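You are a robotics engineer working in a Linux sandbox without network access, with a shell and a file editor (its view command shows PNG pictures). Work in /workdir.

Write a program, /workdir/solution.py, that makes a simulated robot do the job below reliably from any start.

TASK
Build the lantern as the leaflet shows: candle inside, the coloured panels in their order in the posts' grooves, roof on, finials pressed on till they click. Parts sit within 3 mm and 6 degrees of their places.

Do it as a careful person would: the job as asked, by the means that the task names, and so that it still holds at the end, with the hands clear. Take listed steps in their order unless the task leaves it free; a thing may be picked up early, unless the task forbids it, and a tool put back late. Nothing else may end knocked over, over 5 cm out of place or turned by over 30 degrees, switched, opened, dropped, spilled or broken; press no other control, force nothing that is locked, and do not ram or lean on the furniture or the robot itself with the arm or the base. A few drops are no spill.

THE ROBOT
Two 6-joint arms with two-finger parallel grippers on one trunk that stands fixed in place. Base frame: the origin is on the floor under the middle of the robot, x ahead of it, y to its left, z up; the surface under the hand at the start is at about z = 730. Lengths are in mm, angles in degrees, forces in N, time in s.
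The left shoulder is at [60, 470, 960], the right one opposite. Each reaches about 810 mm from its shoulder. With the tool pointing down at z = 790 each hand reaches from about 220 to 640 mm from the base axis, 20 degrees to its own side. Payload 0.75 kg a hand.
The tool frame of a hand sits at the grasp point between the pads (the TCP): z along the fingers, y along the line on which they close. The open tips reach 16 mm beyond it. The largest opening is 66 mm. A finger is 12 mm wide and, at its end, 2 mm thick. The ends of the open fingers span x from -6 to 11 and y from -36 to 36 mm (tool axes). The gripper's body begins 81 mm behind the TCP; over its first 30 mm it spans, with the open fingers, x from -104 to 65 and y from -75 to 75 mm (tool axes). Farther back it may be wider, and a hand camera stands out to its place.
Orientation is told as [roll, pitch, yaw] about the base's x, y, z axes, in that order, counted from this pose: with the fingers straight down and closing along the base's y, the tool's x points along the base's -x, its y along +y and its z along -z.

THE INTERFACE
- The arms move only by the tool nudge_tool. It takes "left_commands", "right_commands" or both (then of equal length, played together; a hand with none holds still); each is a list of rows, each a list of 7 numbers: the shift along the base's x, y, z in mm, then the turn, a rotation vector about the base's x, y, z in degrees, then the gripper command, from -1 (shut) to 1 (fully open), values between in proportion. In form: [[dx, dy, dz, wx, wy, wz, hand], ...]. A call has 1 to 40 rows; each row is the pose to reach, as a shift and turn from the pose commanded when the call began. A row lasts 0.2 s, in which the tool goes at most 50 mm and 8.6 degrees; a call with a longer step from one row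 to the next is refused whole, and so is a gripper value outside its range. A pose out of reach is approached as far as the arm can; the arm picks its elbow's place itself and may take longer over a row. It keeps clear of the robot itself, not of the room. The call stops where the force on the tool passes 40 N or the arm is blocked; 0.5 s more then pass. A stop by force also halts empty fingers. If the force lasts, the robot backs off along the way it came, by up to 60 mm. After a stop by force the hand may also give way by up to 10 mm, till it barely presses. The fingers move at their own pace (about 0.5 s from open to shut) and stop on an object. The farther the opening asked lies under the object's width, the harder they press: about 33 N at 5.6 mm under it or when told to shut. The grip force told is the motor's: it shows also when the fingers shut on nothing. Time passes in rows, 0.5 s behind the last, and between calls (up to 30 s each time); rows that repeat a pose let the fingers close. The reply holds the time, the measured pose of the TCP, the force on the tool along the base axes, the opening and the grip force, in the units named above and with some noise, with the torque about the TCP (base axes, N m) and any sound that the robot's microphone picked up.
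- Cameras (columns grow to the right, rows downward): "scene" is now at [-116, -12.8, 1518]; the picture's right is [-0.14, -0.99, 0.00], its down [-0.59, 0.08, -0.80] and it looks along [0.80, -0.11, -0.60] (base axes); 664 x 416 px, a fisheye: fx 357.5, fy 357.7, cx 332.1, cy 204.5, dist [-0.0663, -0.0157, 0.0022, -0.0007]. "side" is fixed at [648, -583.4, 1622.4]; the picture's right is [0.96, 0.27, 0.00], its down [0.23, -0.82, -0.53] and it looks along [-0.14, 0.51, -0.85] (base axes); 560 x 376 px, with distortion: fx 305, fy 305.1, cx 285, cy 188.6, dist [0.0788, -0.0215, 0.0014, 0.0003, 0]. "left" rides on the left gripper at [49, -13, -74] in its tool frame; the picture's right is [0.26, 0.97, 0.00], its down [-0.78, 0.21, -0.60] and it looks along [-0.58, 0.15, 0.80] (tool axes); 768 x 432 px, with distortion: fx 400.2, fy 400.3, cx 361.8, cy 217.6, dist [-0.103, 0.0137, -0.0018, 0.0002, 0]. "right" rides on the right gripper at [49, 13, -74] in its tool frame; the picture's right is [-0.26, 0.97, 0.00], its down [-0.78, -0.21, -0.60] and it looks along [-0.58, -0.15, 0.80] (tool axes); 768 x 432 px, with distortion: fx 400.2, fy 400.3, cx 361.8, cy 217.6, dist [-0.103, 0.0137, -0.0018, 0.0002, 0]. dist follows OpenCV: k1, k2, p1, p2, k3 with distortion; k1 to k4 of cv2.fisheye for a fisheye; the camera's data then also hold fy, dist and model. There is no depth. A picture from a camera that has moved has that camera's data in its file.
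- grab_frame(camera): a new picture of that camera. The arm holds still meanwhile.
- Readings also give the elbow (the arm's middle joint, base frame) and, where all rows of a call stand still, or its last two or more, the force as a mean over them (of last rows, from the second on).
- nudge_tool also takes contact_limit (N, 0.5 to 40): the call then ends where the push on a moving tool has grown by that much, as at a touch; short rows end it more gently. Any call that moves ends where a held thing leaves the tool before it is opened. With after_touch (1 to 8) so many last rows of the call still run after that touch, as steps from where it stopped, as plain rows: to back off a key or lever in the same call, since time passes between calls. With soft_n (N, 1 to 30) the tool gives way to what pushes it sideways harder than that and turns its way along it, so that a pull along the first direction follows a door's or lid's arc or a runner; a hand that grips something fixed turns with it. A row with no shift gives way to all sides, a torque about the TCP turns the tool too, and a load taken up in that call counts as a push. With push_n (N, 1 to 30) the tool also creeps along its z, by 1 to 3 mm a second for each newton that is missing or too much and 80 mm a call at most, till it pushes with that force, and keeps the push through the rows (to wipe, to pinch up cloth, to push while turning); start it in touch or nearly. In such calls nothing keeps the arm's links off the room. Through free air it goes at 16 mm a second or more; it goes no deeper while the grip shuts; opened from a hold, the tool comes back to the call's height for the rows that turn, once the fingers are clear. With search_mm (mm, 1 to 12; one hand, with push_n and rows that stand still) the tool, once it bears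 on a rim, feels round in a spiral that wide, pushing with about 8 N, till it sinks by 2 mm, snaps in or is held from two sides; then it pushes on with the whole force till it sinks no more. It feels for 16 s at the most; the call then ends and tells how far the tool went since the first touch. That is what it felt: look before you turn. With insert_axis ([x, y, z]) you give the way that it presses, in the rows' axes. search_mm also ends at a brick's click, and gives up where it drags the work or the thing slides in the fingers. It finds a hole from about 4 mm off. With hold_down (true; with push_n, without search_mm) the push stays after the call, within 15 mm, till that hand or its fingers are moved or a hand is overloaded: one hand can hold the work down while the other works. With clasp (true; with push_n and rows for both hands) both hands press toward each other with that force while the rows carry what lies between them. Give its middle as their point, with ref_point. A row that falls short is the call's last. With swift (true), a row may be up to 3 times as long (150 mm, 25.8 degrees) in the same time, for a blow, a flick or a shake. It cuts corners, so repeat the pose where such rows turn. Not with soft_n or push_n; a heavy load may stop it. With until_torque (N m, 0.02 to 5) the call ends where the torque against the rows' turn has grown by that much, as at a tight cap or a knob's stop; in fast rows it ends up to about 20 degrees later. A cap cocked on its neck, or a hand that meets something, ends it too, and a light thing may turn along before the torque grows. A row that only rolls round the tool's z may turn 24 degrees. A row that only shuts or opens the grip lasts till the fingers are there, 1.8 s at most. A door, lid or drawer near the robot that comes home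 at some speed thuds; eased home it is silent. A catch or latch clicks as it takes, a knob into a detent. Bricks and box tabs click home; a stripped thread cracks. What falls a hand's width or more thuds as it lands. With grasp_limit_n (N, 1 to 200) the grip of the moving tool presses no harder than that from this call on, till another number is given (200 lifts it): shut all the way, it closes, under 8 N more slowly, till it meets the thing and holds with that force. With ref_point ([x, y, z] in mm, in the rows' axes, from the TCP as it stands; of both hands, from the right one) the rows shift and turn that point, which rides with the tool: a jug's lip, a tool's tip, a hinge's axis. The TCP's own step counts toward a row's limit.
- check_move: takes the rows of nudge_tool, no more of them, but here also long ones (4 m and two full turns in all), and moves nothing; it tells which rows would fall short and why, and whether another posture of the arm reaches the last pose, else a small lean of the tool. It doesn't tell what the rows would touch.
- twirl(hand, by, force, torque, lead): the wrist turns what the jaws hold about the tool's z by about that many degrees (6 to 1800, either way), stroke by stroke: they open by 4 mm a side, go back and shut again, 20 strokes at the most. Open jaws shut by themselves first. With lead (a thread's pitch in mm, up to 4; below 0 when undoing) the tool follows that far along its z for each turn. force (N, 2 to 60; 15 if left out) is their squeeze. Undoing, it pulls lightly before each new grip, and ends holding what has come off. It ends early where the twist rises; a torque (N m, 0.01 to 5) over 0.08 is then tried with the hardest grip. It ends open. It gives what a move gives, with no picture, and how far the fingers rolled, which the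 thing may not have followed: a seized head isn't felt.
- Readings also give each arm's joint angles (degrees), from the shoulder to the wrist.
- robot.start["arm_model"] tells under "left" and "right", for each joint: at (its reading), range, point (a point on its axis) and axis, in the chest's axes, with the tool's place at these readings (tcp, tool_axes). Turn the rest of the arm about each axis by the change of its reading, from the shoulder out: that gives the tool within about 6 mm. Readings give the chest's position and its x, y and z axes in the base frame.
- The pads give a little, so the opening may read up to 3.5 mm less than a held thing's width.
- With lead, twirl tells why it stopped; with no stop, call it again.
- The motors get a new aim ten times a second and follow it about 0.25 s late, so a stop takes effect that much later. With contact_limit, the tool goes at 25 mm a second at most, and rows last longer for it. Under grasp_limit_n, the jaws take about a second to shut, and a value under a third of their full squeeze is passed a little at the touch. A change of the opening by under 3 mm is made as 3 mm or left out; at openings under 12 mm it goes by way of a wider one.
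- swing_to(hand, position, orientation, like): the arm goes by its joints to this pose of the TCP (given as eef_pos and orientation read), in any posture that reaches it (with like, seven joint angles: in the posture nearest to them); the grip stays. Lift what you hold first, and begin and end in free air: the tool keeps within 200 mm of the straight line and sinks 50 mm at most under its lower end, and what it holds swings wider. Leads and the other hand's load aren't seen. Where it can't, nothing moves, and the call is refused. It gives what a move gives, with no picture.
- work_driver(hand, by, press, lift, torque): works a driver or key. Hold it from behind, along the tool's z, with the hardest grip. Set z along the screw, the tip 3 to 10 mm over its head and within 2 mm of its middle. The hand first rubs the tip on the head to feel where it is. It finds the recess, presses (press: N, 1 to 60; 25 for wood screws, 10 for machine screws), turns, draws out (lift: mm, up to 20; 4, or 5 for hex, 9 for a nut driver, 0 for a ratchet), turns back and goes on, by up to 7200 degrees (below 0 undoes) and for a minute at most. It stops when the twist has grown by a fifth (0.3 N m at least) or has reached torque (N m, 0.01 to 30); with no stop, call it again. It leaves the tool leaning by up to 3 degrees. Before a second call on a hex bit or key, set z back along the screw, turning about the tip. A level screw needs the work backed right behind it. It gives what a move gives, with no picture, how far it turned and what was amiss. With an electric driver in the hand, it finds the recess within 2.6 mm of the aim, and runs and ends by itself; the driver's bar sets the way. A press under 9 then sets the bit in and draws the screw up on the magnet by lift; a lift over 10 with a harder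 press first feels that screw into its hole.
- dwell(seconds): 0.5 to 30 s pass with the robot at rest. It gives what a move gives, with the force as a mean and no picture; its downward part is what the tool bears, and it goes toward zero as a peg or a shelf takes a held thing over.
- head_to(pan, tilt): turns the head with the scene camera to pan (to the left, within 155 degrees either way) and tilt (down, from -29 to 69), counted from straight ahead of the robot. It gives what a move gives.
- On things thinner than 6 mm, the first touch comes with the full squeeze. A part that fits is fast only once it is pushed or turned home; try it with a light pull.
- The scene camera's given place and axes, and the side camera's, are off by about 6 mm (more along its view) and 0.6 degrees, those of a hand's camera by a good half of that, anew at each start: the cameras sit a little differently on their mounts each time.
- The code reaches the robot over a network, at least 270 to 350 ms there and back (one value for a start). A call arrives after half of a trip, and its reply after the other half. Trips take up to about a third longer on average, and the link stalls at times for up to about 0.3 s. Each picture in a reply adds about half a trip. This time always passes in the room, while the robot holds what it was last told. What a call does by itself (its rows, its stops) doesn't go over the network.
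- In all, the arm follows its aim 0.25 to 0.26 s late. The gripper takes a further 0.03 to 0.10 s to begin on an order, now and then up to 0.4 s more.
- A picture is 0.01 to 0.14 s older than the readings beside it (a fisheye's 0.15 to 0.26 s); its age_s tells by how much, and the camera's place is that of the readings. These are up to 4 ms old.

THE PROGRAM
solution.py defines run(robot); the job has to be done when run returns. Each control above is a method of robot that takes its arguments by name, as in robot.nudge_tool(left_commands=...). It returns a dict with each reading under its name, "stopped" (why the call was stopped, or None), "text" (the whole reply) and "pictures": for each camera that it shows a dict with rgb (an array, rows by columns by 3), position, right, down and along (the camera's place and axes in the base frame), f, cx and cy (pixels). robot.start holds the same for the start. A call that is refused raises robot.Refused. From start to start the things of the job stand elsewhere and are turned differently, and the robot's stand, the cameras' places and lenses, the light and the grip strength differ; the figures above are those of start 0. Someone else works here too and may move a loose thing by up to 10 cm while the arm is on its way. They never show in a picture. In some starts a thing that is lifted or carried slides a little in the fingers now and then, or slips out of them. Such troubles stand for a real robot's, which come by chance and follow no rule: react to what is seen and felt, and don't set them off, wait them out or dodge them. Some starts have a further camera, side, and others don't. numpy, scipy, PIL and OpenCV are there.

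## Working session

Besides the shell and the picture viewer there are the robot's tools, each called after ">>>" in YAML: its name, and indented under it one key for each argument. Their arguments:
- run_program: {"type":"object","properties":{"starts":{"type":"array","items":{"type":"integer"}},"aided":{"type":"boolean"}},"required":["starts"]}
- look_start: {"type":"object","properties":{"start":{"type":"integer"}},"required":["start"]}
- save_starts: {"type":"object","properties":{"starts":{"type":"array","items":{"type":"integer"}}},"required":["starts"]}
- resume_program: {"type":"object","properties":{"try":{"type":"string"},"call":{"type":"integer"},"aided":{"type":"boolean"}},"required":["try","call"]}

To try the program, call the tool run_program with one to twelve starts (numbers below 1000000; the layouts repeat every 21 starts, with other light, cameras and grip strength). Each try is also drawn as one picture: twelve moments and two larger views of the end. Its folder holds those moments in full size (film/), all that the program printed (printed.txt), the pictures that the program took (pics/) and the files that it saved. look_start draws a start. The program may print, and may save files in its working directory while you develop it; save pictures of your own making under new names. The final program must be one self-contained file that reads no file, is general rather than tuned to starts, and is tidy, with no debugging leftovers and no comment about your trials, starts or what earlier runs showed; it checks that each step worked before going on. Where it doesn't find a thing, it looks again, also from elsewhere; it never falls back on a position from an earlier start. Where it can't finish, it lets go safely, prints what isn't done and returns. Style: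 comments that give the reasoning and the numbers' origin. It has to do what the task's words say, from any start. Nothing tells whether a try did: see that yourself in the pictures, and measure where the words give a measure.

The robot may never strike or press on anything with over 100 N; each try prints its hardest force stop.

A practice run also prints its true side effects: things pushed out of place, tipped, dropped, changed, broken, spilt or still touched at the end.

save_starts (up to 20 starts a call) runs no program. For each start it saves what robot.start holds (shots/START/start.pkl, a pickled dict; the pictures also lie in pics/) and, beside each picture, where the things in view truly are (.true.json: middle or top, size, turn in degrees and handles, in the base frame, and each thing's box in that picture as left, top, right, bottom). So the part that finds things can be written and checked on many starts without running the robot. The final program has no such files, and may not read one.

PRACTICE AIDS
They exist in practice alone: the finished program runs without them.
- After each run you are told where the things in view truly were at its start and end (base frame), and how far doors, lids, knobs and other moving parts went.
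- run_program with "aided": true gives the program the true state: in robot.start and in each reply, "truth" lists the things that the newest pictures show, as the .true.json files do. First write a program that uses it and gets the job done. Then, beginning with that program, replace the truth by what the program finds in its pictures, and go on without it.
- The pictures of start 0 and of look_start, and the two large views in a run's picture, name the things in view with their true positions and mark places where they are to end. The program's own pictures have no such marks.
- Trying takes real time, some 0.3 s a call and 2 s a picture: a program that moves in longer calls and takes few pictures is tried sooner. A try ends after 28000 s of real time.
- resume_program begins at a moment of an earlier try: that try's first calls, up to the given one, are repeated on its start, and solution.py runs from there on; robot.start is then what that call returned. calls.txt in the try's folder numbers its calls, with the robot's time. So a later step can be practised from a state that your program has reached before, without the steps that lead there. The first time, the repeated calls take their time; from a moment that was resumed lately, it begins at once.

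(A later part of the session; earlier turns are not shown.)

>>> run_program:
  starts: [0]
  aided: true

```text
start 0: the program ran to its end; ended at 72 s after 38 calls; force stops 0; side effects: none; picture: runs/012_start0/film.png
truly, at the start (base frame, mm): lantern base middle [564.0, -75.0, 741.0], turned -90.0 degrees; candle holder middle [498.0, 263.0, 751.0], turned -90.0 degrees; battery candle middle [498.0, 193.0, 754.0], turned -90.0 degrees; grooved post middle [593.0, 253.0, 812.0], turned -90.0 degrees; red panel middle [558.0, -277.0, 792.0], turned -90.0 degrees; grooved post middle [593.0, 193.0, 812.0], turned 0.0 degrees; yellow panel middle [470.0, -277.0, 792.0], turned -90.0 degrees; grooved post middle [593.0, 133.0, 812.0], turned 0.0 degrees; green panel middle [602.0, -277.0, 792.0], turned -90.0 degrees; grooved post middle [593.0, 73.0, 812.0], turned -90.0 degrees; blue panel middle [514.0, -277.0, 792.0], turned -90.0 degrees; domed roof middle [538.0, -417.0, 766.0], turned -90.0 degrees; brass finial middle [473.0, 123.0, 751.0], turned -90.0 degrees; brass finial middle [473.0, 68.0, 751.0], turned -90.0 degrees; brass finial middle [525.0, 123.0, 751.0], turned -90.0 degrees; brass finial middle [525.0, 68.0, 751.0], turned -90.0 degrees
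truly, at the end (base frame, mm): lantern base middle [312.0, -1.0, 741.0], turned -106.0 degrees; candle holder middle [537.0, 226.0, 751.0], turned -88.0 degrees; battery candle middle [498.0, 193.0, 754.0], turned -90.0 degrees; grooved post middle [593.0, 253.0, 812.0], turned -90.0 degrees; red panel middle [558.0, -277.0, 792.0], turned -90.0 degrees; grooved post middle [593.0, 193.0, 812.0], turned 0.0 degrees; yellow panel middle [470.0, -277.0, 792.0], turned -90.0 degrees; grooved post middle [593.0, 133.0, 812.0], turned 0.0 degrees; green panel middle [602.0, -277.0, 792.0], turned -90.0 degrees; grooved post middle [593.0, 73.0, 812.0], turned -90.0 degrees; blue panel middle [514.0, -277.0, 792.0], turned -90.0 degrees; domed roof middle [538.0, -417.0, 766.0], turned -90.0 degrees; brass finial middle [473.0, 123.0, 751.0], turned -90.0 degrees; brass finial middle [473.0, 68.0, 751.0], turned -90.0 degrees; brass finial middle [525.0, 123.0, 751.0], turned -90.0 degrees; brass finial middle [525.0, 68.0, 751.0], turned -90.0 degrees
0.3s
   pic 1 fingers: True found 0.96 surprise 0.4 n 120 move [ 0. -0. -0. -0.  0. -0.] [] 0.0s
   pic 1 base0: True found 0.87 surprise 0.9 n 444 move [-0.3  0.2 -0.5 -0.3  0.1 -0. ] [] 0.2s
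  drag [-4.8 -0.3 -0.1 -0.3  0.4  0. ] [11.1  6.1 -1.2]
  drag [-0.5 -0.9 -0.1  0.2  0.1 -0.2] [ 5.7  5.5 -4.1]
  drag [ 1.  -0.3 -0.7  0.1  0.1  0.3] [ 5.5  6.8 -2.5]
  drag [-0.7  0.2 -1.4  0.1  0.1 -0.4] [ 4.4  5.5 -5.1]
  drag [-0.5 -1.3 -2.1 -0.3  0.2  0.4] [ 5.4  5.5 -4.6]
  drag [-0.9  4.4 -1.3  0.  -0.1 -0. ] [ -3.1 -10.6   6.9]
  drag [0.6 0.4 0.4 0.3 0.2 0.4] [ -3.1 -12.    7.3]
   pic 2 base0: True found 0.89 surprise 3.3 n 515 move [ -0.4  -6.8   0.7   0.2   0.2 -15.8] [] 0.4s
   pic 3 base0: True found 0.87 surprise 0.8 n 420 move [-0.8 -0.8 -0.5  0.  -0.1  0.1] [] 0.2s
   pic 4 fingers: True found 1.00 surprise 1.2 n 120 move [-2.9  1.2 -1.2  0.   0.1 -0.1] [] 0.2s
   pic 4 base0: True found 0.89 surprise 1.0 n 536 move [ 4.1 -0.8 -0.5  1.5 -0.7 -3.2] [] 0.3s
   pic 5 fingers: True found 0.99 surprise 0.3 n 120 move [-0.  0. -0.  0.  0.  0.] [] 0.0s
   pic 5 base0: True found 0.78 surprise 0.7 n 427 move [ 0.3  1.1  0.   0.  -0.1  0.1] [] 0.2s
== call 34 t 64: begin holder0
  plan holder0 left cost 1.1 lean 0 height 26.0 yaws 30 -61 1.0s
   pic 6 holder0: True found 0.95 surprise 0.9 n 190 move [ 2.  -1.4  1.6 -0.2 -0.   0. ] [] 0.3s
   pic 6 candle0: True found 0.95 surprise 0.5 n 111 move [ 1.2 -0.2 -0.6 -1.3 -0.5 -0. ] [] 0.1s
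   pic 6 post0: True found 0.85 surprise 1.5 n 260 move [-0.1  2.5  1.9  0.4 -0.1  0.3] [] 0.1s
   pic 7 holder0: False found 0.03 surprise 2.7 n 178 move [ 4.5  2.8  0.6  0.  -0.1  0.2] [] 0.2s
Traceback (most recent call last):
  File "solution.py", line 1124, in run
    try: main(Recorder(robot))
         ~~~~^^^^^^^^^^^^^^^^^
  File "solution.py", line 1195, in main
    step()
    ~~~~^^
  File "solution.py", line 1179, in <lambda>
    yield lambda: fit_part(rig, [holder], Seat(lambda: base.world() @ shift(z=BASE_TOP - HOLDER.entry), ROUND, [base]))
                  ~~~~~~~~^^^^^^^^^^^^^^^^^^^^^^^^^^^^^^^^^^^^^^^^^^^^^^^^^^^^^^^^^^^^^^^^^^^^^^^^^^^^^^^^^^^^^^^^^^^^^
  File "solution.py", line 1169, in fit_part
    take(rig, arm, part, grasp); print('  opening', arm.opening, rig.reply[arm.side + '_finger_force'])
    ~~~~^^^^^^^^^^^^^^^^^^^^^^^
  File "solution.py", line 961, in take
    raise Trouble(f"the {part.name} is no longer where it was")
<run_path>.Trouble: the holder0 is no longer where it was
cpu 5 s, 8 pictures
```

```bash
cd /workdir && ls -la . src && wc -l src/*
```

```text
.:
total 13136
drwxr-xr-x  9 agent agent     4096 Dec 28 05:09 .
drwxr-xr-x 22 root  root      4096 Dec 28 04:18 ..
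-rwxr-xr-x  1 agent agent      265 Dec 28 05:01 build.sh
-rw-r--r--  1 agent agent     5014 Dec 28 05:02 dev.py
-rw-r--r--  1 agent agent    11614 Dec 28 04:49 dev_vis.py
-rw-r--r--  1 agent agent   275808 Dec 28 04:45 err.pkl
-rw-r--r--  1 agent agent     1872 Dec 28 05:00 ex_lib.py
-rw-r--r--  1 agent agent     2289 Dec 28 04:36 kin.py
-rw-r--r--  1 agent agent 12948514 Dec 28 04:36 left.pkl
-rw-r--r--  1 agent agent    51840 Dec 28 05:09 lib.py
drwxr-xr-x  2 agent agent     4096 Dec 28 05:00 old
drwxr-xr-x  2 agent agent     4096 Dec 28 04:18 pics
-rw-r--r--  1 agent agent      850 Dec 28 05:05 q.py
drwxr-xr-x 19 agent agent     4096 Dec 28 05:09 runs
drwxr-xr-x 42 agent agent     4096 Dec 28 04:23 shots
-rw-r--r--  1 agent agent     1725 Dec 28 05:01 show.py
-rw-r--r--  1 agent agent    57694 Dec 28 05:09 solution.py
drwxr-xr-x  2 agent agent     4096 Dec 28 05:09 src
drwxr-xr-x  3 agent agent     4096 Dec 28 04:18 start0
-rw-r--r--  1 agent agent     2309 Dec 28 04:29 tl.py
drwxr-xr-x  2 agent agent     4096 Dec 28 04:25 v
-rw-r--r--  1 agent agent     4260 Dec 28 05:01 x1.py
-rw-r--r--  1 agent agent     5854 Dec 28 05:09 x2.py

src:
total 68
drwxr-xr-x 2 agent agent 4096 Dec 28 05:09 .
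drwxr-xr-x 9 agent agent 4096 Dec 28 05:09 ..
-rw-r--r-- 1 agent agent 4511 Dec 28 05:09 p1_geometry.py
-rw-r--r-- 1 agent agent 9502 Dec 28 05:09 p2_shapes.py
-rw-r--r-- 1 agent agent 8548 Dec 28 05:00 p3_vision.py
-rw-r--r-- 1 agent agent 9375 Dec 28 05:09 p4_belief.py
-rw-r--r-- 1 agent agent 7321 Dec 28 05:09 p5_rig.py
-rw-r--r-- 1 agent agent 7569 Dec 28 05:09 p6_skills.py
  146 src/p1_geometry.py
  208 src/p2_shapes.py
  163 src/p3_vision.py
  208 src/p4_belief.py
  152 src/p5_rig.py
  175 src/p6_skills.py
 1052 total
```

```bash
cd /workdir && cat src/p1_geometry.py src/p2_shapes.py
```

```text
import functools
import itertools

import cv2
import numpy as np
from scipy.spatial import ConvexHull
from scipy.spatial.transform import Rotation


class Trouble(Exception):
    """A step did not work; the text says what was noticed."""


# ---------------------------------------------------------------------------
# Poses: 4 x 4 matrices in mm. Six-vectors hold a shift and a rotation vector.
# ---------------------------------------------------------------------------

DEG = np.pi / 180
norm = np.linalg.norm


def pose(R=None, p=(0, 0, 0)):
    T = np.eye(4)
    T[:3, 3] = p
    if R is not None:
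        T[:3, :3] = R
    return T


def shift(x=0, y=0, z=0):
    return pose(None, (x, y, z))


def turn(x=0, y=0, z=0):
    return pose(cv2.Rodrigues(np.array([x, y, z], float) * DEG)[0])


def inv(T):
    return pose(T[:3, :3].T, -T[:3, 3] @ T[:3, :3])


def apply(T, points):
    return np.asarray(points, float) @ T[:3, :3].T + T[:3, 3]


def rotvec(R):
    w = np.array([R[2, 1] - R[1, 2], R[0, 2] - R[2, 0], R[1, 0] - R[0, 1]]) / 2
    sin, cos = norm(w), (np.trace(R) - 1) / 2
    if cos < -0.9:
        return Rotation.from_matrix(R).as_rotvec(degrees=True)
    return w * np.arctan2(sin, cos) / max(sin, 1e-12) / DEG


def twist(x):
    T = turn(*x[3:6])
    T[:3, 3] = x[:3]
    return T


def untwist(T):
    return np.concatenate([T[:3, 3], rotvec(T[:3, :3])])


def moved(T, d):
    """T shifted along, and turned in place about, the robot's axes."""
    return pose(turn(*d[3:6])[:3, :3] @ T[:3, :3], T[:3, 3] + d[:3])


def offset(A, B):
    """The d for which moved(A, d) is B."""
    return np.concatenate([B[:3, 3] - A[:3, 3], rotvec(B[:3, :3] @ A[:3, :3].T)])


def unit(v):
    return np.asarray(v, float) / (norm(v) + 1e-12)


def heading(v):
    return np.arctan2(v[1], v[0]) / DEG


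def tilt(T):
    return np.arccos(np.clip(T[2, 2], -1, 1)) / DEG


DOWN = np.diag([-1.0, 1, -1, 1])


def hand_pose(p, yaw, lean=0):
    """Fingers down at p, turned by yaw, their tips leaning away from the hand's camera."""
    return shift(*p) @ turn(z=yaw) @ turn(y=-lean) @ DOWN


# ---------------------------------------------------------------------------
# Kinematics. The lengths and ranges are those of robot.start["arm_model"].
# ---------------------------------------------------------------------------

UPPER_ARM, FOREARM, HAND = np.array([59.55, 0, 300]), 300, 200
REACH = 596   # shoulder to wrist; 606 stretched, where small moves cost large joint turns
# Some degrees inside the joints' ranges, and off the straight wrist's singularity.
JOINT_LOW, JOINT_HIGH = np.array([-165, -95, 10, -130, 12, -165]), np.array([165, 66, 170, 130, 120, 165])


def shoulder(sign):
    return np.array([60, 470 * sign, 960.0])


def wrist(T):
    return T[:3, 3] - HAND * T[:3, 2]


def forward(q, sign):
    """The tool's pose at joint angles q, and the joints' places and axes."""
    R, p, places, axes = np.eye(3), shoulder(sign), [], []
    links = (0, 0, 0), UPPER_ARM, (0, 0, FOREARM), (0, 0, 0), (0, 0, HAND), (0, 0, 0)
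    for angle, rolls, link in zip(q, (1, 0, 0, 1, 0, 1), links):
        axis = np.array([0, 0, -sign] if rolls else [0, 1, 0], float)
        places.append(p)
        axes.append(R @ axis)
        R = R @ cv2.Rodrigues(axis * angle * DEG)[0]
        p = p + R @ link
    return pose(R, p), np.array(places), np.array(axes)


def jacobian(q, sign, point=None):
    """Shift of a point that rides with the tool, and the tool's turn, per degree of each joint."""
    T, places, axes = forward(q, sign)
    return np.vstack([np.cross(axes, (T[:3, 3] if point is None else point) - places).T * DEG, axes.T])


def inverse(T, sign):
    """Joint angles for a tool pose, elbow up; beyond reach, those of the stretched arm."""
    w = wrist(T) - shoulder(sign)
    upper, crank = norm(UPPER_ARM), np.arctan2(UPPER_ARM[0], UPPER_ARM[2])
    bend = np.arccos(np.clip((w @ w - upper ** 2 - FOREARM ** 2) / (2 * upper * FOREARM), -1, 1))
    lift = np.arctan2(norm(w[:2]), w[2]) - np.arctan2(FOREARM * np.sin(bend), upper + FOREARM * np.cos(bend))
    M = (turn(z=heading(w)) @ turn(y=(lift + bend) / DEG))[:3, :3].T @ T[:3, :3]
    return np.array([-sign * heading(w), (lift - crank) / DEG, (bend + crank) / DEG,
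                     -sign * heading(M[:, 2]), tilt(M), -sign * heading((-M[2, 0], M[2, 1]))])


def reachable(T, sign, spare=0):
    q = inverse(T, sign)
    return norm(wrist(T) - shoulder(sign)) < REACH - spare and np.all((JOINT_LOW < q) & (q < JOINT_HIGH))


# ---------------------------------------------------------------------------
# Shapes. Sizes come from fitting these models to close pictures of the parts.
# ---------------------------------------------------------------------------

PALE, WOOD, BRASS, WHITE, BLACK, RED, GREEN, BLUE = range(8)


def between(a, b, step):
    """Evenly spaced values or points from a to b, half a step off both ends."""
    a, b = np.asarray(a, float), np.asarray(b, float)
    n = max(1, round(norm(b - a) / step))
    return a + np.multiply.outer((np.arange(n) + 0.5) / n, b - a)


def circle(n):
    a = np.arange(n) * 2 * np.pi / n
    return np.c_[np.cos(a), np.sin(a), np.zeros(n)]


def square(half, x=0, y=0):
    return [(x - half, y - half), (x + half, y - half), (x + half, y + half), (x - half, y + half)]


class Shape:
    """Edges to fit, convex solids that hide and collide, and coloured points on the skin."""

    def __init__(self, step=2.0):
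        self.step = step
        self.edges, self.cones, self.solids = [], [], []
        self.skin, self.paint, self.corners = np.zeros((0, 3)), np.zeros(0, int), np.zeros((0, 3))

    def line(self, a, b):
        points = between(a, b, self.step)
        self.edges.append((points, np.tile(unit(np.subtract(b, a)), (len(points), 1))))
        return self

    def loop(self, outline, z):
        for a, b in zip(outline, outline[1:] + outline[:1]):
            self.line((*a, z), (*b, z))
        return self

    def prism(self, outline, z0, z1):
        for corner in outline:
            self.line((*corner, z0), (*corner, z1))
        return self.loop(outline, z0).loop(outline, z1)

    def ring(self, r, z, x=0, y=0):
        for arc in np.split(circle(4 * max(3, round(1.5 * r / self.step))), 4):
            self.edges.append((r * arc + (x, y, z), np.cross((0, 0, 1), arc)))
        return self

    def solid(self, corners):
        self.solids.append(np.unique(ConvexHull(corners).equations.round(5), axis=0))
        self.corners = np.vstack([self.corners, corners])
        return self

    def coat(self, points, paint):
        self.skin = np.vstack([self.skin, points])
        self.paint = np.r_[self.paint, np.full(len(points), paint)]
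        return self

    def box(self, xs, ys, zs, paint):
        spans = xs, ys, zs
        for k in range(3):
            rows = [span if j == k else between(*span, 4 * self.step) for j, span in enumerate(spans)]
            self.coat(list(itertools.product(*rows)), paint)
        return self.solid(list(itertools.product(*spans)))

    def lathe(self, profile, paint, rings=()):
        """A body of revolution from (radius, height) pairs; those numbered in rings are sharp."""
        for (r0, z0), (r1, z1) in zip(profile, profile[1:]):
            for r, z in between((r0, z0), (r1, z1), 2.5 * self.step):
                self.coat(r * circle(max(4, round(2.5 * r / self.step))) + (0, 0, z), paint)
            if z1 != z0:
                self.cones.append((r0, z0, r1, z1))
                self.solid(np.vstack([r0 * circle(20) + (0, 0, z0), r1 * circle(20) + (0, 0, z1)]))
        for k in rings:
            self.ring(*profile[k])
        return self

    def outline(self, eye):
        """Points on the edges and on the round bodies' contours as seen from eye,
        with their directions and the number of the edge that each belongs to."""
        edges = list(self.edges)
        for r0, z0, r1, z1 in self.cones:
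            cos = (r0 + (r1 - r0) * (eye[2] - z0) / (z1 - z0)) / (norm(eye[:2]) + 1e-9)
            for side in (1, -1) if abs(cos) < 1 else ():
                a = heading(eye) * DEG + side * np.arccos(cos)
                ends = [np.array([r * np.cos(a), r * np.sin(a), z]) for r, z in ((r0, z0), (r1, z1))]
                points = between(*ends, self.step)
                edges.append((points, np.tile(unit(ends[1] - ends[0]), (len(points), 1))))
        points, directions = zip(*edges)
        return np.vstack(points), np.vstack(directions), np.repeat(np.arange(len(edges)), [len(p) for p in points])

    def hides(self, eye, points):
        """Whether the line from each point to the eye passes through a solid."""
        out, rays = np.zeros(len(points), bool), eye - points
        for planes in self.solids:
            if (planes[:, :3] @ eye + planes[:, 3]).max() < 0:
                continue   # the camera's own housing
            slope = rays @ planes[:, :3].T
            # The solids are shrunk a little, so that they don't hide their own edges.
            t = -(points @ planes[:, :3].T + planes[:, 3] + 0.15) / np.where(slope == 0, 1e-9, slope)
            out |= np.where(slope < 0, t, 0).max(1, initial=0) < np.where(slope >= 0, t, 1).min(1, initial=1)
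        return out

    def distance(self, points, far=60):
        """How far the nearest of the points lies outside the solids (a lower bound, far at most)."""
        near = points[((points > self.corners.min(0) - far) & (points < self.corners.max(0) + far)).all(1)]
        return min((near @ s[:, :3].T + s[:, 3]).max(1).min(initial=far) for s in self.solids)

    def cloud(self):
        return np.vstack([self.skin, self.corners[::2]] + [points[::3] for points, _ in self.edges])


BASE_TOP = 22         # the base's upper face above its underside
PITCH = 50            # sockets, pins and the roof's holes lie this far from the middle, both ways
TENON = 13            # a post's tenon; the post's frame sits at its shoulder
POST_TOP = 114.5      # the shoulder to the face that bears the roof
PIN_TOP = 134
PANEL_HALF, PANEL_TOP = 45, 113
ROOF_PLATE = 8


def base_shape():
    shape = Shape(3).prism(square(73.8), 0.9, 7.9).prism(square(66.85), 7.9, BASE_TOP).ring(14, BASE_TOP)
    shape.box((-73.8, 73.8), (-73.8, 73.8), (0.9, 7.9), WOOD).box((-66.85, 66.85), (-66.85, 66.85), (7.9, BASE_TOP), WOOD)
    shape.step = 2
    for x, y in square(PITCH):
        shape.loop(square(5.6, x, y), BASE_TOP)
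    return shape


def holder_shape():
    shape = Shape(2).lathe([(11.7, 0), (13, 4), (13, 17.6)], BRASS, [0])
    return shape.lathe([(24, 17.6), (24, 30.7), (0, 30.7)], BRASS, [0, 1]).ring(21.3, 30.7)


def candle_shape():
    shape = Shape(2).lathe([(19, 0), (19, 18), (6, 18)], WHITE, [0, 1])
    return shape.lathe([(2.4, 18), (4.5, 24.4), (0.7, 36)], BRASS)


def post_shape():
    """Its two grooves face +x and +y."""
    g, d = 3.1, 4.5
    shape = Shape(2.5).prism([(-9, -9), (9, -9), (9, -g), (d, -g), (d, g), (9, g), (9, 9),
                              (g, 9), (g, d), (-g, d), (-g, 9), (-9, 9)], 0, POST_TOP)
    for xs, ys in ((-9, d), (-9, d)), ((-9, 9), (-9, -g)), ((-9, -g), (-9, 9)), ((g, 9), (g, 9)):
        shape.box(xs, ys, (0, POST_TOP), WOOD)
    shape.step = 1.5
    shape.prism(square(4.9), -TENON, 0).box((-4.9, 4.9), (-4.9, 4.9), (-TENON, 0), WOOD)
    return shape.lathe([(3, POST_TOP), (3, PIN_TOP - 4), (1.4, PIN_TOP)], BRASS, [0, 2])


def panel_shape(paint):
    """Its width runs along x."""
    w, frame = PANEL_HALF, 11
    shape = Shape(2.5).prism([(-w, -2), (w, -2), (w, 2), (-w, 2)], 0, PANEL_TOP)
    for xs, zs, colour in (((-w, frame - w), (0, PANEL_TOP), WOOD), ((w - frame, w), (0, PANEL_TOP), WOOD),
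                           ((-w, w), (PANEL_TOP - frame, PANEL_TOP), WOOD), ((-w, w), (0, frame), WOOD),
                           ((frame - w, w - frame), (frame, PANEL_TOP - frame), paint)):
        shape.box(xs, (-2, 2), zs, colour)
    for y in -2, 2:
        pane = [(frame - w, y, frame), (w - frame, y, frame), (w - frame, y, PANEL_TOP - frame), (frame - w, y, PANEL_TOP - frame)]
        for a, b in zip(pane, pane[1:] + pane[:1]):
            shape.line(a, b)
    return shape


def roof_shape():
    shape = Shape(3).prism(square(69), 0, ROOF_PLATE).box((-69, 69), (-69, 69), (0, ROOF_PLATE), WOOD)
    shape.lathe([(33.7, ROOF_PLATE), (36.7, 17), (27.5, 31), (18, 40), (7.2, 45), (7.2, 48)], BRASS, [0])
    shape.step = 1.5
    for x, y in square(PITCH):
        shape.ring(4, ROOF_PLATE, x, y).ring(4, 0, x, y)
    return shape.lathe([(11, 48), (11, 59.5), (0, 59.5)], BRASS, [0, 1])


def finial_shape():
    return Shape(1.3).lathe([(7.8, 0), (7.8, 10), (9, 16), (7, 20.3), (2.3, 25.4), (1, 31)], BRASS, [0])


def finger_edges(opening):
    """The edges of both fingers that their own camera sees, in the tool's frame."""
    shape = Shape(1.2)
    for s in 1, -1:
        y = s * (opening / 2 + 0.4)
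        shape.line((7.5, y, 17), (-2.5, y, 17)).line((-2.5, y, 17), (-14.7, y + s * 3.25, -19))
        shape.line((7.5, y + s * 2.5, 17), (12.2, y + s * 11.3, -5))
    return shape


@functools.lru_cache(None)
def hand_shape(opening):
    """Fingers, gripper and wrist in the tool's frame, traced from the other hand's pictures."""
    shape = Shape(3)
    # Each finger's wedge, knuckle and root, as cross-sections: x, y outward from the pad, z.
    pieces = ([((-3.5, 8.5), (-0.2, 3.8), 18), ((-30, 23), (5, 31), -50)],
              [((12, 21), (6, 36), -36), ((8, 31), (7, 42), -44), ((8, 31), (7, 42), -58)],
              [((-30, 24), (5, 42), -50), ((-24, 24), (5, 42), -81)])
    for s, sections in itertools.product((1, -1), pieces):
        corners = [(x, s * (opening / 2 + y), z) for xs, ys, z in sections for x in xs for y in ys]
        shape.solid(corners).coat(corners, BLACK)
    shape.box((-32, 32), (-75, 75), (-128, -81), BLACK).box((-42, 42), (-42, 42), (-225, -128), BLACK)
    return shape.box((-107, -32), (-24, 24), (-145, -92), BLACK).box((34, 66), (-26, 26), (-100, -62), BLACK)
```

```bash
cd /workdir && cat src/p3_vision.py src/p4_belief.py
```

```text
# ---------------------------------------------------------------------------
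# Pictures
# ---------------------------------------------------------------------------

# Brightness and two colour differences; the latter are stressed because shading leaves them alone.
CHANNELS = np.array([[1 / 3, 1 / 3, 1 / 3], [2, -2, 0], [0, 1.5, -1.5]], np.float32)
EDGE_NOISE = 0.3   # px: the error of a whole edge's place, however many points lie on it


class View:
    """One picture with its lens."""

    def __init__(self, picture):
        self.rgb = picture["rgb"]
        self.size = np.array(self.rgb.shape[1::-1])
        self.focal = np.array([picture["f"], picture.get("fy", picture["f"])])
        self.centre = np.array([picture["cx"], picture["cy"]])
        self.dist, self.fisheye = np.array(picture["dist"], float), picture["model"] == "fisheye"
        axes = np.stack([picture["right"], picture["down"], picture["along"]], 1)
        self.told = pose(Rotation.from_matrix(axes).as_matrix(), picture["position"])
        smooth = cv2.GaussianBlur(self.rgb.astype(np.float32), (0, 0), 0.6)
        # The lens blurs light, not grey values, so edges lie right only with the gamma undone.
        self.light = 255 * (smooth / 255) ** 2.2
        self.logs = np.log(smooth + 8) @ CHANNELS.T
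        self.cover = []   # (shape, pose in the camera's frame) of all that may hide something
        self.ridges = {}

    def pixels(self, X):
        xy = X[..., :2] / np.maximum(X[..., 2:], 1e-3)
        r2, k = (xy ** 2).sum(-1, keepdims=True), self.dist
        if self.fisheye:
            r = np.sqrt(r2) + 1e-9
            t = np.arctan(r)
            xy = xy / r * t * (1 + t ** 2 * (k[0] + t ** 2 * (k[1] + t ** 2 * (k[2] + t ** 2 * k[3]))))
        else:
            r2 = np.minimum(r2, 2.5)   # the polynomial means nothing far outside the picture
            p = k[[3, 2]]
            xy = xy * (1 + r2 * (k[0] + r2 * (k[1] + r2 * k[4])) + 2 * np.clip(xy, -2, 2) @ p[:, None]) + r2 * p
        return xy * self.focal + self.centre

    def shows(self, shape, T, points):
        """Which points of a shape at T are inside the picture and not hidden."""
        X = apply(T, points)
        uv = self.pixels(X)
        ok = (X[:, 2] > 15) & (uv > 3).all(1) & (uv < self.size - 4).all(1)
        for other, where in [(shape, T)] + self.cover:
            ok[ok] = ~other.hides(inv(where)[:3, 3], apply(inv(where), X[ok]))
        return ok

    def edges(self, shape, T):
        points, directions, number = shape.outline(inv(T)[:3, 3])
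        ok = self.shows(shape, T, points)
        return points[ok], directions[ok], number[ok]

    def project(self, T, points, directions):
        """Edge points' pixels, the edges' normals there, and the pixels' change with a twist of T."""
        X = apply(T, points)
        uv = self.pixels(X)
        G = np.stack([self.pixels(X + 0.01 * T[:3, k]) - uv for k in range(3)], -1) * 100
        along = np.einsum("nij,nj->ni", G, directions)
        normals = along[:, ::-1] * (-1, 1) / (norm(along, axis=1, keepdims=True) + 1e-9)
        return uv, normals, np.concatenate([G, np.cross(points[:, None], G) * DEG], -1)

    def nearest_edges(self, uv, normals, reach):
        """How far along its normal each point has an edge of the picture, and how clear that is (0 to 1)."""
        d = np.arange(-reach - 2, reach + 2.01, 0.5)
        profile = 0
        for along in range(-2, 3):
            at = (uv + along * normals[:, ::-1] * (1, -1))[:, None] + d[:, None] * normals[:, None]
            profile += cv2.remap(self.light, at.astype(np.float32), None, cv2.INTER_LINEAR,
                                 borderMode=cv2.BORDER_REPLICATE) / 5
        level = 2.2 * profile.mean(1, keepdims=True) + 6
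        d, g = d[2:-2], norm((profile[:, 4:] - profile[:, :-4]) / level @ CHANNELS.T, axis=2)
        peak = np.zeros(g.shape, bool)
        peak[:, 1:-1] = (g[:, 1:-1] >= g[:, :-2]) & (g[:, 1:-1] > g[:, 2:])
        i = np.arange(len(g))
        k = np.argmax(peak * np.minimum(g, 0.5) * np.exp(-(d / reach) ** 2), 1).clip(1, len(d) - 2)
        a, b, c = g[i, k - 1], g[i, k], g[i, k + 1]
        clear = peak[i, k] * np.clip((b - 0.04) / 0.12, 0, 1)
        return np.where(clear > 0, d[k] + 0.25 * (a - c) / np.minimum(a - 2 * b + c, -1e-6), 0), clear

    def ridge_maps(self, blur):
        """Edge strength (0 to 1) for eight directions, widened by blur pixels."""
        if blur not in self.ridges:
            if blur:
                maps = [cv2.GaussianBlur(cv2.dilate(m, np.ones((blur + 1, blur + 1))), (0, 0), blur / 2)
                        for m in self.ridge_maps(0)]
            else:
                gx, gy = (cv2.Sobel(cv2.GaussianBlur(self.logs, (0, 0), 0.8), cv2.CV_32F, *o) / 4 for o in ((1, 0), (0, 1)))
                across = [norm(gx * np.float32(np.cos(a)) + gy * np.float32(np.sin(a)), axis=2) for a in np.arange(8) * np.pi / 8]
                maps = [np.maximum(across[k] - across[k - 4], 0) for k in range(8)]
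                maps = [m / (m + 0.1) for m in maps]
            self.ridges[blur] = np.array(maps)
        return self.ridges[blur]

    def sample(self, maps, layers, uv):
        u, v = (np.clip(np.rint(uv[..., k]).astype(int), 0, self.size[k] - 1) for k in (0, 1))
        return maps[layers, v, u]


def thinned(count, most):
    return np.linspace(0, count - 1, min(count, most)).astype(int)


def guesses(view, shape, T, spread):
    """A few poses near T (covariance spread) at which the outline lies on edges of the picture.

    Thousands are drawn, and the best bred on ever sharper edge maps."""
    points, directions, _ = view.edges(shape, T)
    some = thinned(len(points), 160)
    uv, normals, G = view.project(T, points[some], directions[some])
    layers = np.rint(np.arctan2(normals[:, 1], normals[:, 0]) * 8 / np.pi).astype(int) % 8
    root = np.linalg.cholesky(spread)
    _, sway, axes = np.linalg.svd(G.reshape(-1, 6) @ root / np.sqrt(len(uv)), full_matrices=False)
    if sway[0] < 0.7:
        return [T]
    root, dice = root @ axes.T, np.random.default_rng(0)
    moves = (G @ root).reshape(-1, 6).T.astype(np.float32)
    z = 1.4 * dice.standard_normal((int(np.clip(60 * np.prod(1 + sway / 2), 1000, 16000)), 6))
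    for blur in (8, 4, 2, 0)[0 if sway[0] > 15 else 1 if sway[0] > 4 else 2:]:
        at = uv + (z.astype(np.float32) @ moves).reshape(len(z), -1, 2)
        score = view.sample(view.ridge_maps(blur), layers, at).mean(1) - 0.002 * (z ** 2).sum(1)
        best, z = [], z[np.argsort(-score)[:1500]]
        while len(z) and len(best) < (40 if blur else 3):
            best.append(z[0])
            z = z[norm((z - z[0]) * sway, axis=1) > 1.5 + blur / 2]
        z = np.repeat(best, 100, 0) + dice.standard_normal((100 * len(best), 6)) * np.minimum(0.5 * blur / sway, 0.7)
    return [T @ twist(root @ z) for z in best]


def fit(view, shape, T, expected, spread):
    """Pull the outline at T onto the picture's edges, against the spring of the expected pose.

    Returns the pose, the information that the edges give on it, and the share of them found."""
    spring = np.linalg.inv(spread)
    for reach in 4, 3, 2, 1.5:
        points, directions, number = view.edges(shape, T)
        if len(points) < 10:
            return T, 0 * spring, 0.0
        uv, normals, G = view.project(T, points, directions)
        J = np.einsum("ni,nij->nj", normals, G)
        gap, clear = view.nearest_edges(uv, normals, reach)
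        # The points of one edge err together, so an edge counts as three at most.
        weight = clear / np.maximum(np.bincount(number)[number] / 3, 2) / EDGE_NOISE ** 2
        stretch, x = untwist(inv(expected) @ T), np.zeros(6)
        for width in reach, reach / 2, 0.8, 0.8:
            w = weight / (1 + ((gap - J @ x) / width) ** 2) ** 2
            information = J.T @ (J * w[:, None])
            x = np.linalg.solve(information + spring, J.T @ (w * gap) - spring @ stretch)
        T = T @ twist(x)
    return T, information, float(np.mean(np.minimum(2 * clear, 1) * (np.abs(gap - J @ x) < 0.9)))


def match(view, shape, expected, spread):
    """The best fit near the expected pose, and its distance from it in standard deviations."""
    fits = []
    for guess in guesses(view, shape, expected, spread):
        T, information, found = fit(view, shape, guess, expected, spread)
        x = untwist(inv(expected) @ T)
        fits.append((T, information, found, np.sqrt(x @ np.linalg.solve(spread, x))))
    return max(fits, key=lambda f: f[2] - 0.003 * f[3] ** 2)


# ---------------------------------------------------------------------------
# What is believed about arms, cameras and parts: one Kalman filter over all
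# their errors, so that every picture of a part also calibrates the arm.
# ---------------------------------------------------------------------------

class Belief:
    def __init__(self):
        self.x, self.P = np.zeros(0), np.zeros((0, 0))

    def add(self, sigmas):
        """New unknowns with these standard deviations; returns their numbers."""
        slots = len(self.x) + np.arange(len(sigmas))
        self.x, self.P = np.pad(self.x, (0, len(slots))), np.pad(self.P, (0, len(slots)))
        self.fade(slots, 0, sigmas)
        return slots

    def fade(self, slots, keep, sigmas):
        """Keep a share of what is known about the slots, and add fresh doubt."""
        self.x[slots] *= keep
        self.P[slots] *= keep
        self.P[:, slots] *= keep
        self.P[slots, slots] += np.square(sigmas)

    def relative(self, a, b):
        """The pose of frame b in frame a, its Jacobian over the unknowns, and its covariance."""
        T, J = inv(a.world()) @ b.world(), np.zeros((6, len(self.x)))
        for i in set(a.chain()) | set(b.chain()):
            self.x[i] += 1e-3
            J[:, i] = untwist(inv(T) @ inv(a.world()) @ b.world()) * 1e3
            self.x[i] -= 1e-3
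        return T, J, J @ self.P @ J.T + 1e-6 * np.eye(6)

    def update(self, J, spread, correction, information):
        """Take in a fit that moved a relative pose by correction."""
        PJ = self.P @ J.T
        self.x += PJ @ np.linalg.solve(spread, correction)
        self.P -= PJ @ np.linalg.solve(np.eye(6) + information @ spread, information) @ PJ.T
        self.P = (self.P + self.P.T) / 2


class Frame:
    """A pose on a parent frame (None: the robot's base frame), with an unknown error."""

    def __init__(self, belief, parent=None, nominal=None, sigmas=(0,) * 6):
        self.belief, self.parent = belief, parent
        self.nominal = np.eye(4) if nominal is None else nominal
        self.slots = belief.add(sigmas)

    def local(self):
        return self.nominal @ twist(self.belief.x[self.slots])

    def world(self):
        return self.parent.world() @ self.local() if self.parent else self.local()

    def chain(self):
        return [*self.slots, *(self.parent.chain() if self.parent else ())]

    def put(self, parent, local, sigmas):
        """Start afresh from this pose on this parent."""
        self.parent, self.nominal = parent, local
        self.belief.fade(self.slots, 0, sigmas)

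    def doubt(self, sigmas):
        self.belief.fade(self.slots, 1, sigmas)


class Part(Frame):
    def __init__(self, belief, name, kind, shape):
        super().__init__(belief)
        self.name, self.kind, self.shape = name, kind, shape
        self.known = self.fitted = False   # whether its place is known, and whether it is in the lantern

    def at(self, x=0, y=0, z=0):
        return apply(self.world(), (x, y, z))


# ---------------------------------------------------------------------------
# The arms
# ---------------------------------------------------------------------------

# Half the dead band that friction gives each joint, from slow sweeps to and fro.
# Taken a fifth too small, since too much makes corrections overshoot.
PLAY = np.array([0.14, 0.95, 0.2, 0.04, 0.1, 0.12])
# How the true pose differs from the one read: the joints' zeros, their flex under the
# hand's weight, a fixed rest, and a rest that wanders as the arm moves.
ZEROS, FLEX = (1.5, 1.5, 1.5, 4, 2, 3), (0, 0.3, 0.3, 0.5, 0.5, 0)
FIXED, WANDER = (3, 3, 3, 0.7, 0.7, 0.7), np.array([0.7, 0.7, 0.7, 0.2, 0.2, 0.2])
MOUNT = 3, 3, 3.5, 0.35, 0.35, 0.35   # a hand camera on its gripper, as the task gives it
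OPEN = 66


class Arm(Frame):
    def __init__(self, rig, side):
        super().__init__(rig.belief, sigmas=(*ZEROS, *FLEX, *FIXED, *WANDER))
        self.rig, self.side, self.sign = rig, side, 1 if side == "left" else -1
        self.q = None
        self.refresh()
        self.aim = self.q.copy()    # the joint angles last commanded
        self.lag = np.zeros(6)      # where each joint stands in its dead band
        self.sag = np.zeros(6)      # how far, beyond that, it hangs off its command in free air
        self.grip = 1.0
        self.camera = Frame(rig.belief, self, inv(self.read) @ View(rig.reply["pictures"][side]).told, MOUNT)

    def refresh(self, read=None):
        reply, before = self.rig.reply, self.q
        R = Rotation.from_euler("xyz", reply[self.side + "_orientation"], degrees=True).as_matrix()
        self.read = pose(R, reply[self.side + "_eef_pos"]) @ DOWN if read is None else read
        self.opening, self.force = reply[self.side + "_opening"], np.array(reply[self.side + "_contact_force"])
        self.q = inverse(self.read, self.sign)
        self.levers = jacobian(self.q, self.sign)[2] / 10
        if before is not None:
            keep = np.exp(-norm(self.q - before) / 30)
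            self.belief.fade(self.slots[18:], keep, WANDER * np.sqrt(1 - keep ** 2))

    def truly(self, q, levers):
        x = self.belief.x[self.slots]
        return moved(forward(q + x[:6] + x[6:12] * levers, self.sign)[0], x[12:18] + x[18:])

    def local(self):
        return self.truly(self.q, self.levers)

    def to_read(self, goal):
        """The pose that will be read when the tool truly is at goal."""
        T = goal
        for _ in range(4):
            q = inverse(T, self.sign)
            T = forward(q, self.sign)[0] @ inv(self.truly(q, jacobian(q, self.sign)[2] / 10)) @ goal
        return T

    def send(self, aims, **options):
        """Command these poses in turn, in rows that keep under the limits of 50 mm and 8.6 degrees."""
        poses = [forward(self.aim, self.sign)[0]]
        for T in aims:
            last = poses[-1]
            d = offset(last, T)
            n = int(max(norm(d[:3]) / 45, norm(d[3:]) / 8)) + 1
            poses += [moved(last, d * (k + 1) / n) for k in range(n)]
        for k in range(0, len(poses) - 1, 40):
            rows = [[*map(float, offset(poses[k], T)), self.grip] for T in poses[k + 1:k + 41]]
            self.rig.call("nudge_tool", **{self.side + "_commands": rows}, **options)
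            self.aim = inverse(poses[k + len(rows)], self.sign)
            if self.rig.reply["stopped"]:
                self.aim, self.lag = self.q.copy(), np.zeros(6)
                return False
        return True

    def drive(self, path, touching=False):
        """Go through these joint angles, one a row, each joint's command leading by its dead band.

        While the hand touches something, the sag last seen in free air is used."""
        if not touching:
            self.sag = self.aim - self.q - self.lag
        lag, aims = self.lag, []
        for k, (a, b) in enumerate(zip([self.q] + path, path)):
            lag = np.clip(lag + (b - a) / 0.1 * PLAY, -PLAY, PLAY)
            aims += [a + self.sag + lag] * (k == 0) + [b + self.sag + lag]
        if not self.send([forward(q, self.sign)[0] for q in aims]):
            raise Trouble(f"the {self.side} arm was stopped ({self.rig.reply['stopped']})")
        self.lag = lag

    def follow(self, goal, speed=10, touching=False):
        """Go straight to this true pose, speed mm a row."""
        self.drive([inverse(T, self.sign) for T in tween(self.read, self.to_read(goal), speed)], touching)

    def step(self, d):
        """Shift and turn the command by d, and keep track of the dead bands."""
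        q, aim = self.q, self.aim
        if self.send([moved(forward(aim, self.sign)[0], d)]):
            went = self.q - q
            lag = np.clip(self.lag + self.aim - aim - went, -PLAY, PLAY)
            self.lag = np.where(np.abs(went) > 0.25, np.sign(went) * PLAY, lag)

    def correct(self, error, point=None, slack=0.6):
        """One step that moves a point riding with the tool by error, a few mm or degrees.

        Turns come in jumps of half a degree, so the tool is only turned when it is off by slack."""
        J, at_point = jacobian(self.q, self.sign), jacobian(self.q, self.sign, point)
        for axes in 3, 6:
            d = np.zeros(6)
            for _ in range(150):
                push = self.lag + np.linalg.solve(J, d)
                rest = error - at_point @ (push - np.clip(push, -PLAY, PLAY))
                d[:axes] += 0.5 * rest[:axes]
            if norm(rest[3:]) < slack and norm(rest[:3]) < 0.3:
                break
        self.step(d)

    def settle(self, goal, within=1.0, slack=0.8, tip=np.eye(4), tries=5):
        """Correct by the readings till the frame tip of the tool is at goal."""
        for _ in range(tries):
            error = offset(self.world() @ tip, goal)
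            if norm(error[:3]) < within and norm(error[3:]) < slack:
                return True
            self.correct(error, (self.read @ tip)[:3, 3], slack)
        return False

    def open(self, width, **options):
        self.grip = float(np.clip(2 * width / OPEN - 1, -1, 1))
        self.send([forward(self.aim, self.sign)[0]] * 2, **options)


def tween(A, B, speed):
    """Poses on the straight way after A up to B, about speed mm apart."""
    d = offset(A, B)
    n = int(max(norm(d[:3]), 4 * norm(d[3:])) / speed) + 1
    return [moved(A, d * (k + 1) / n) for k in range(n)]
```

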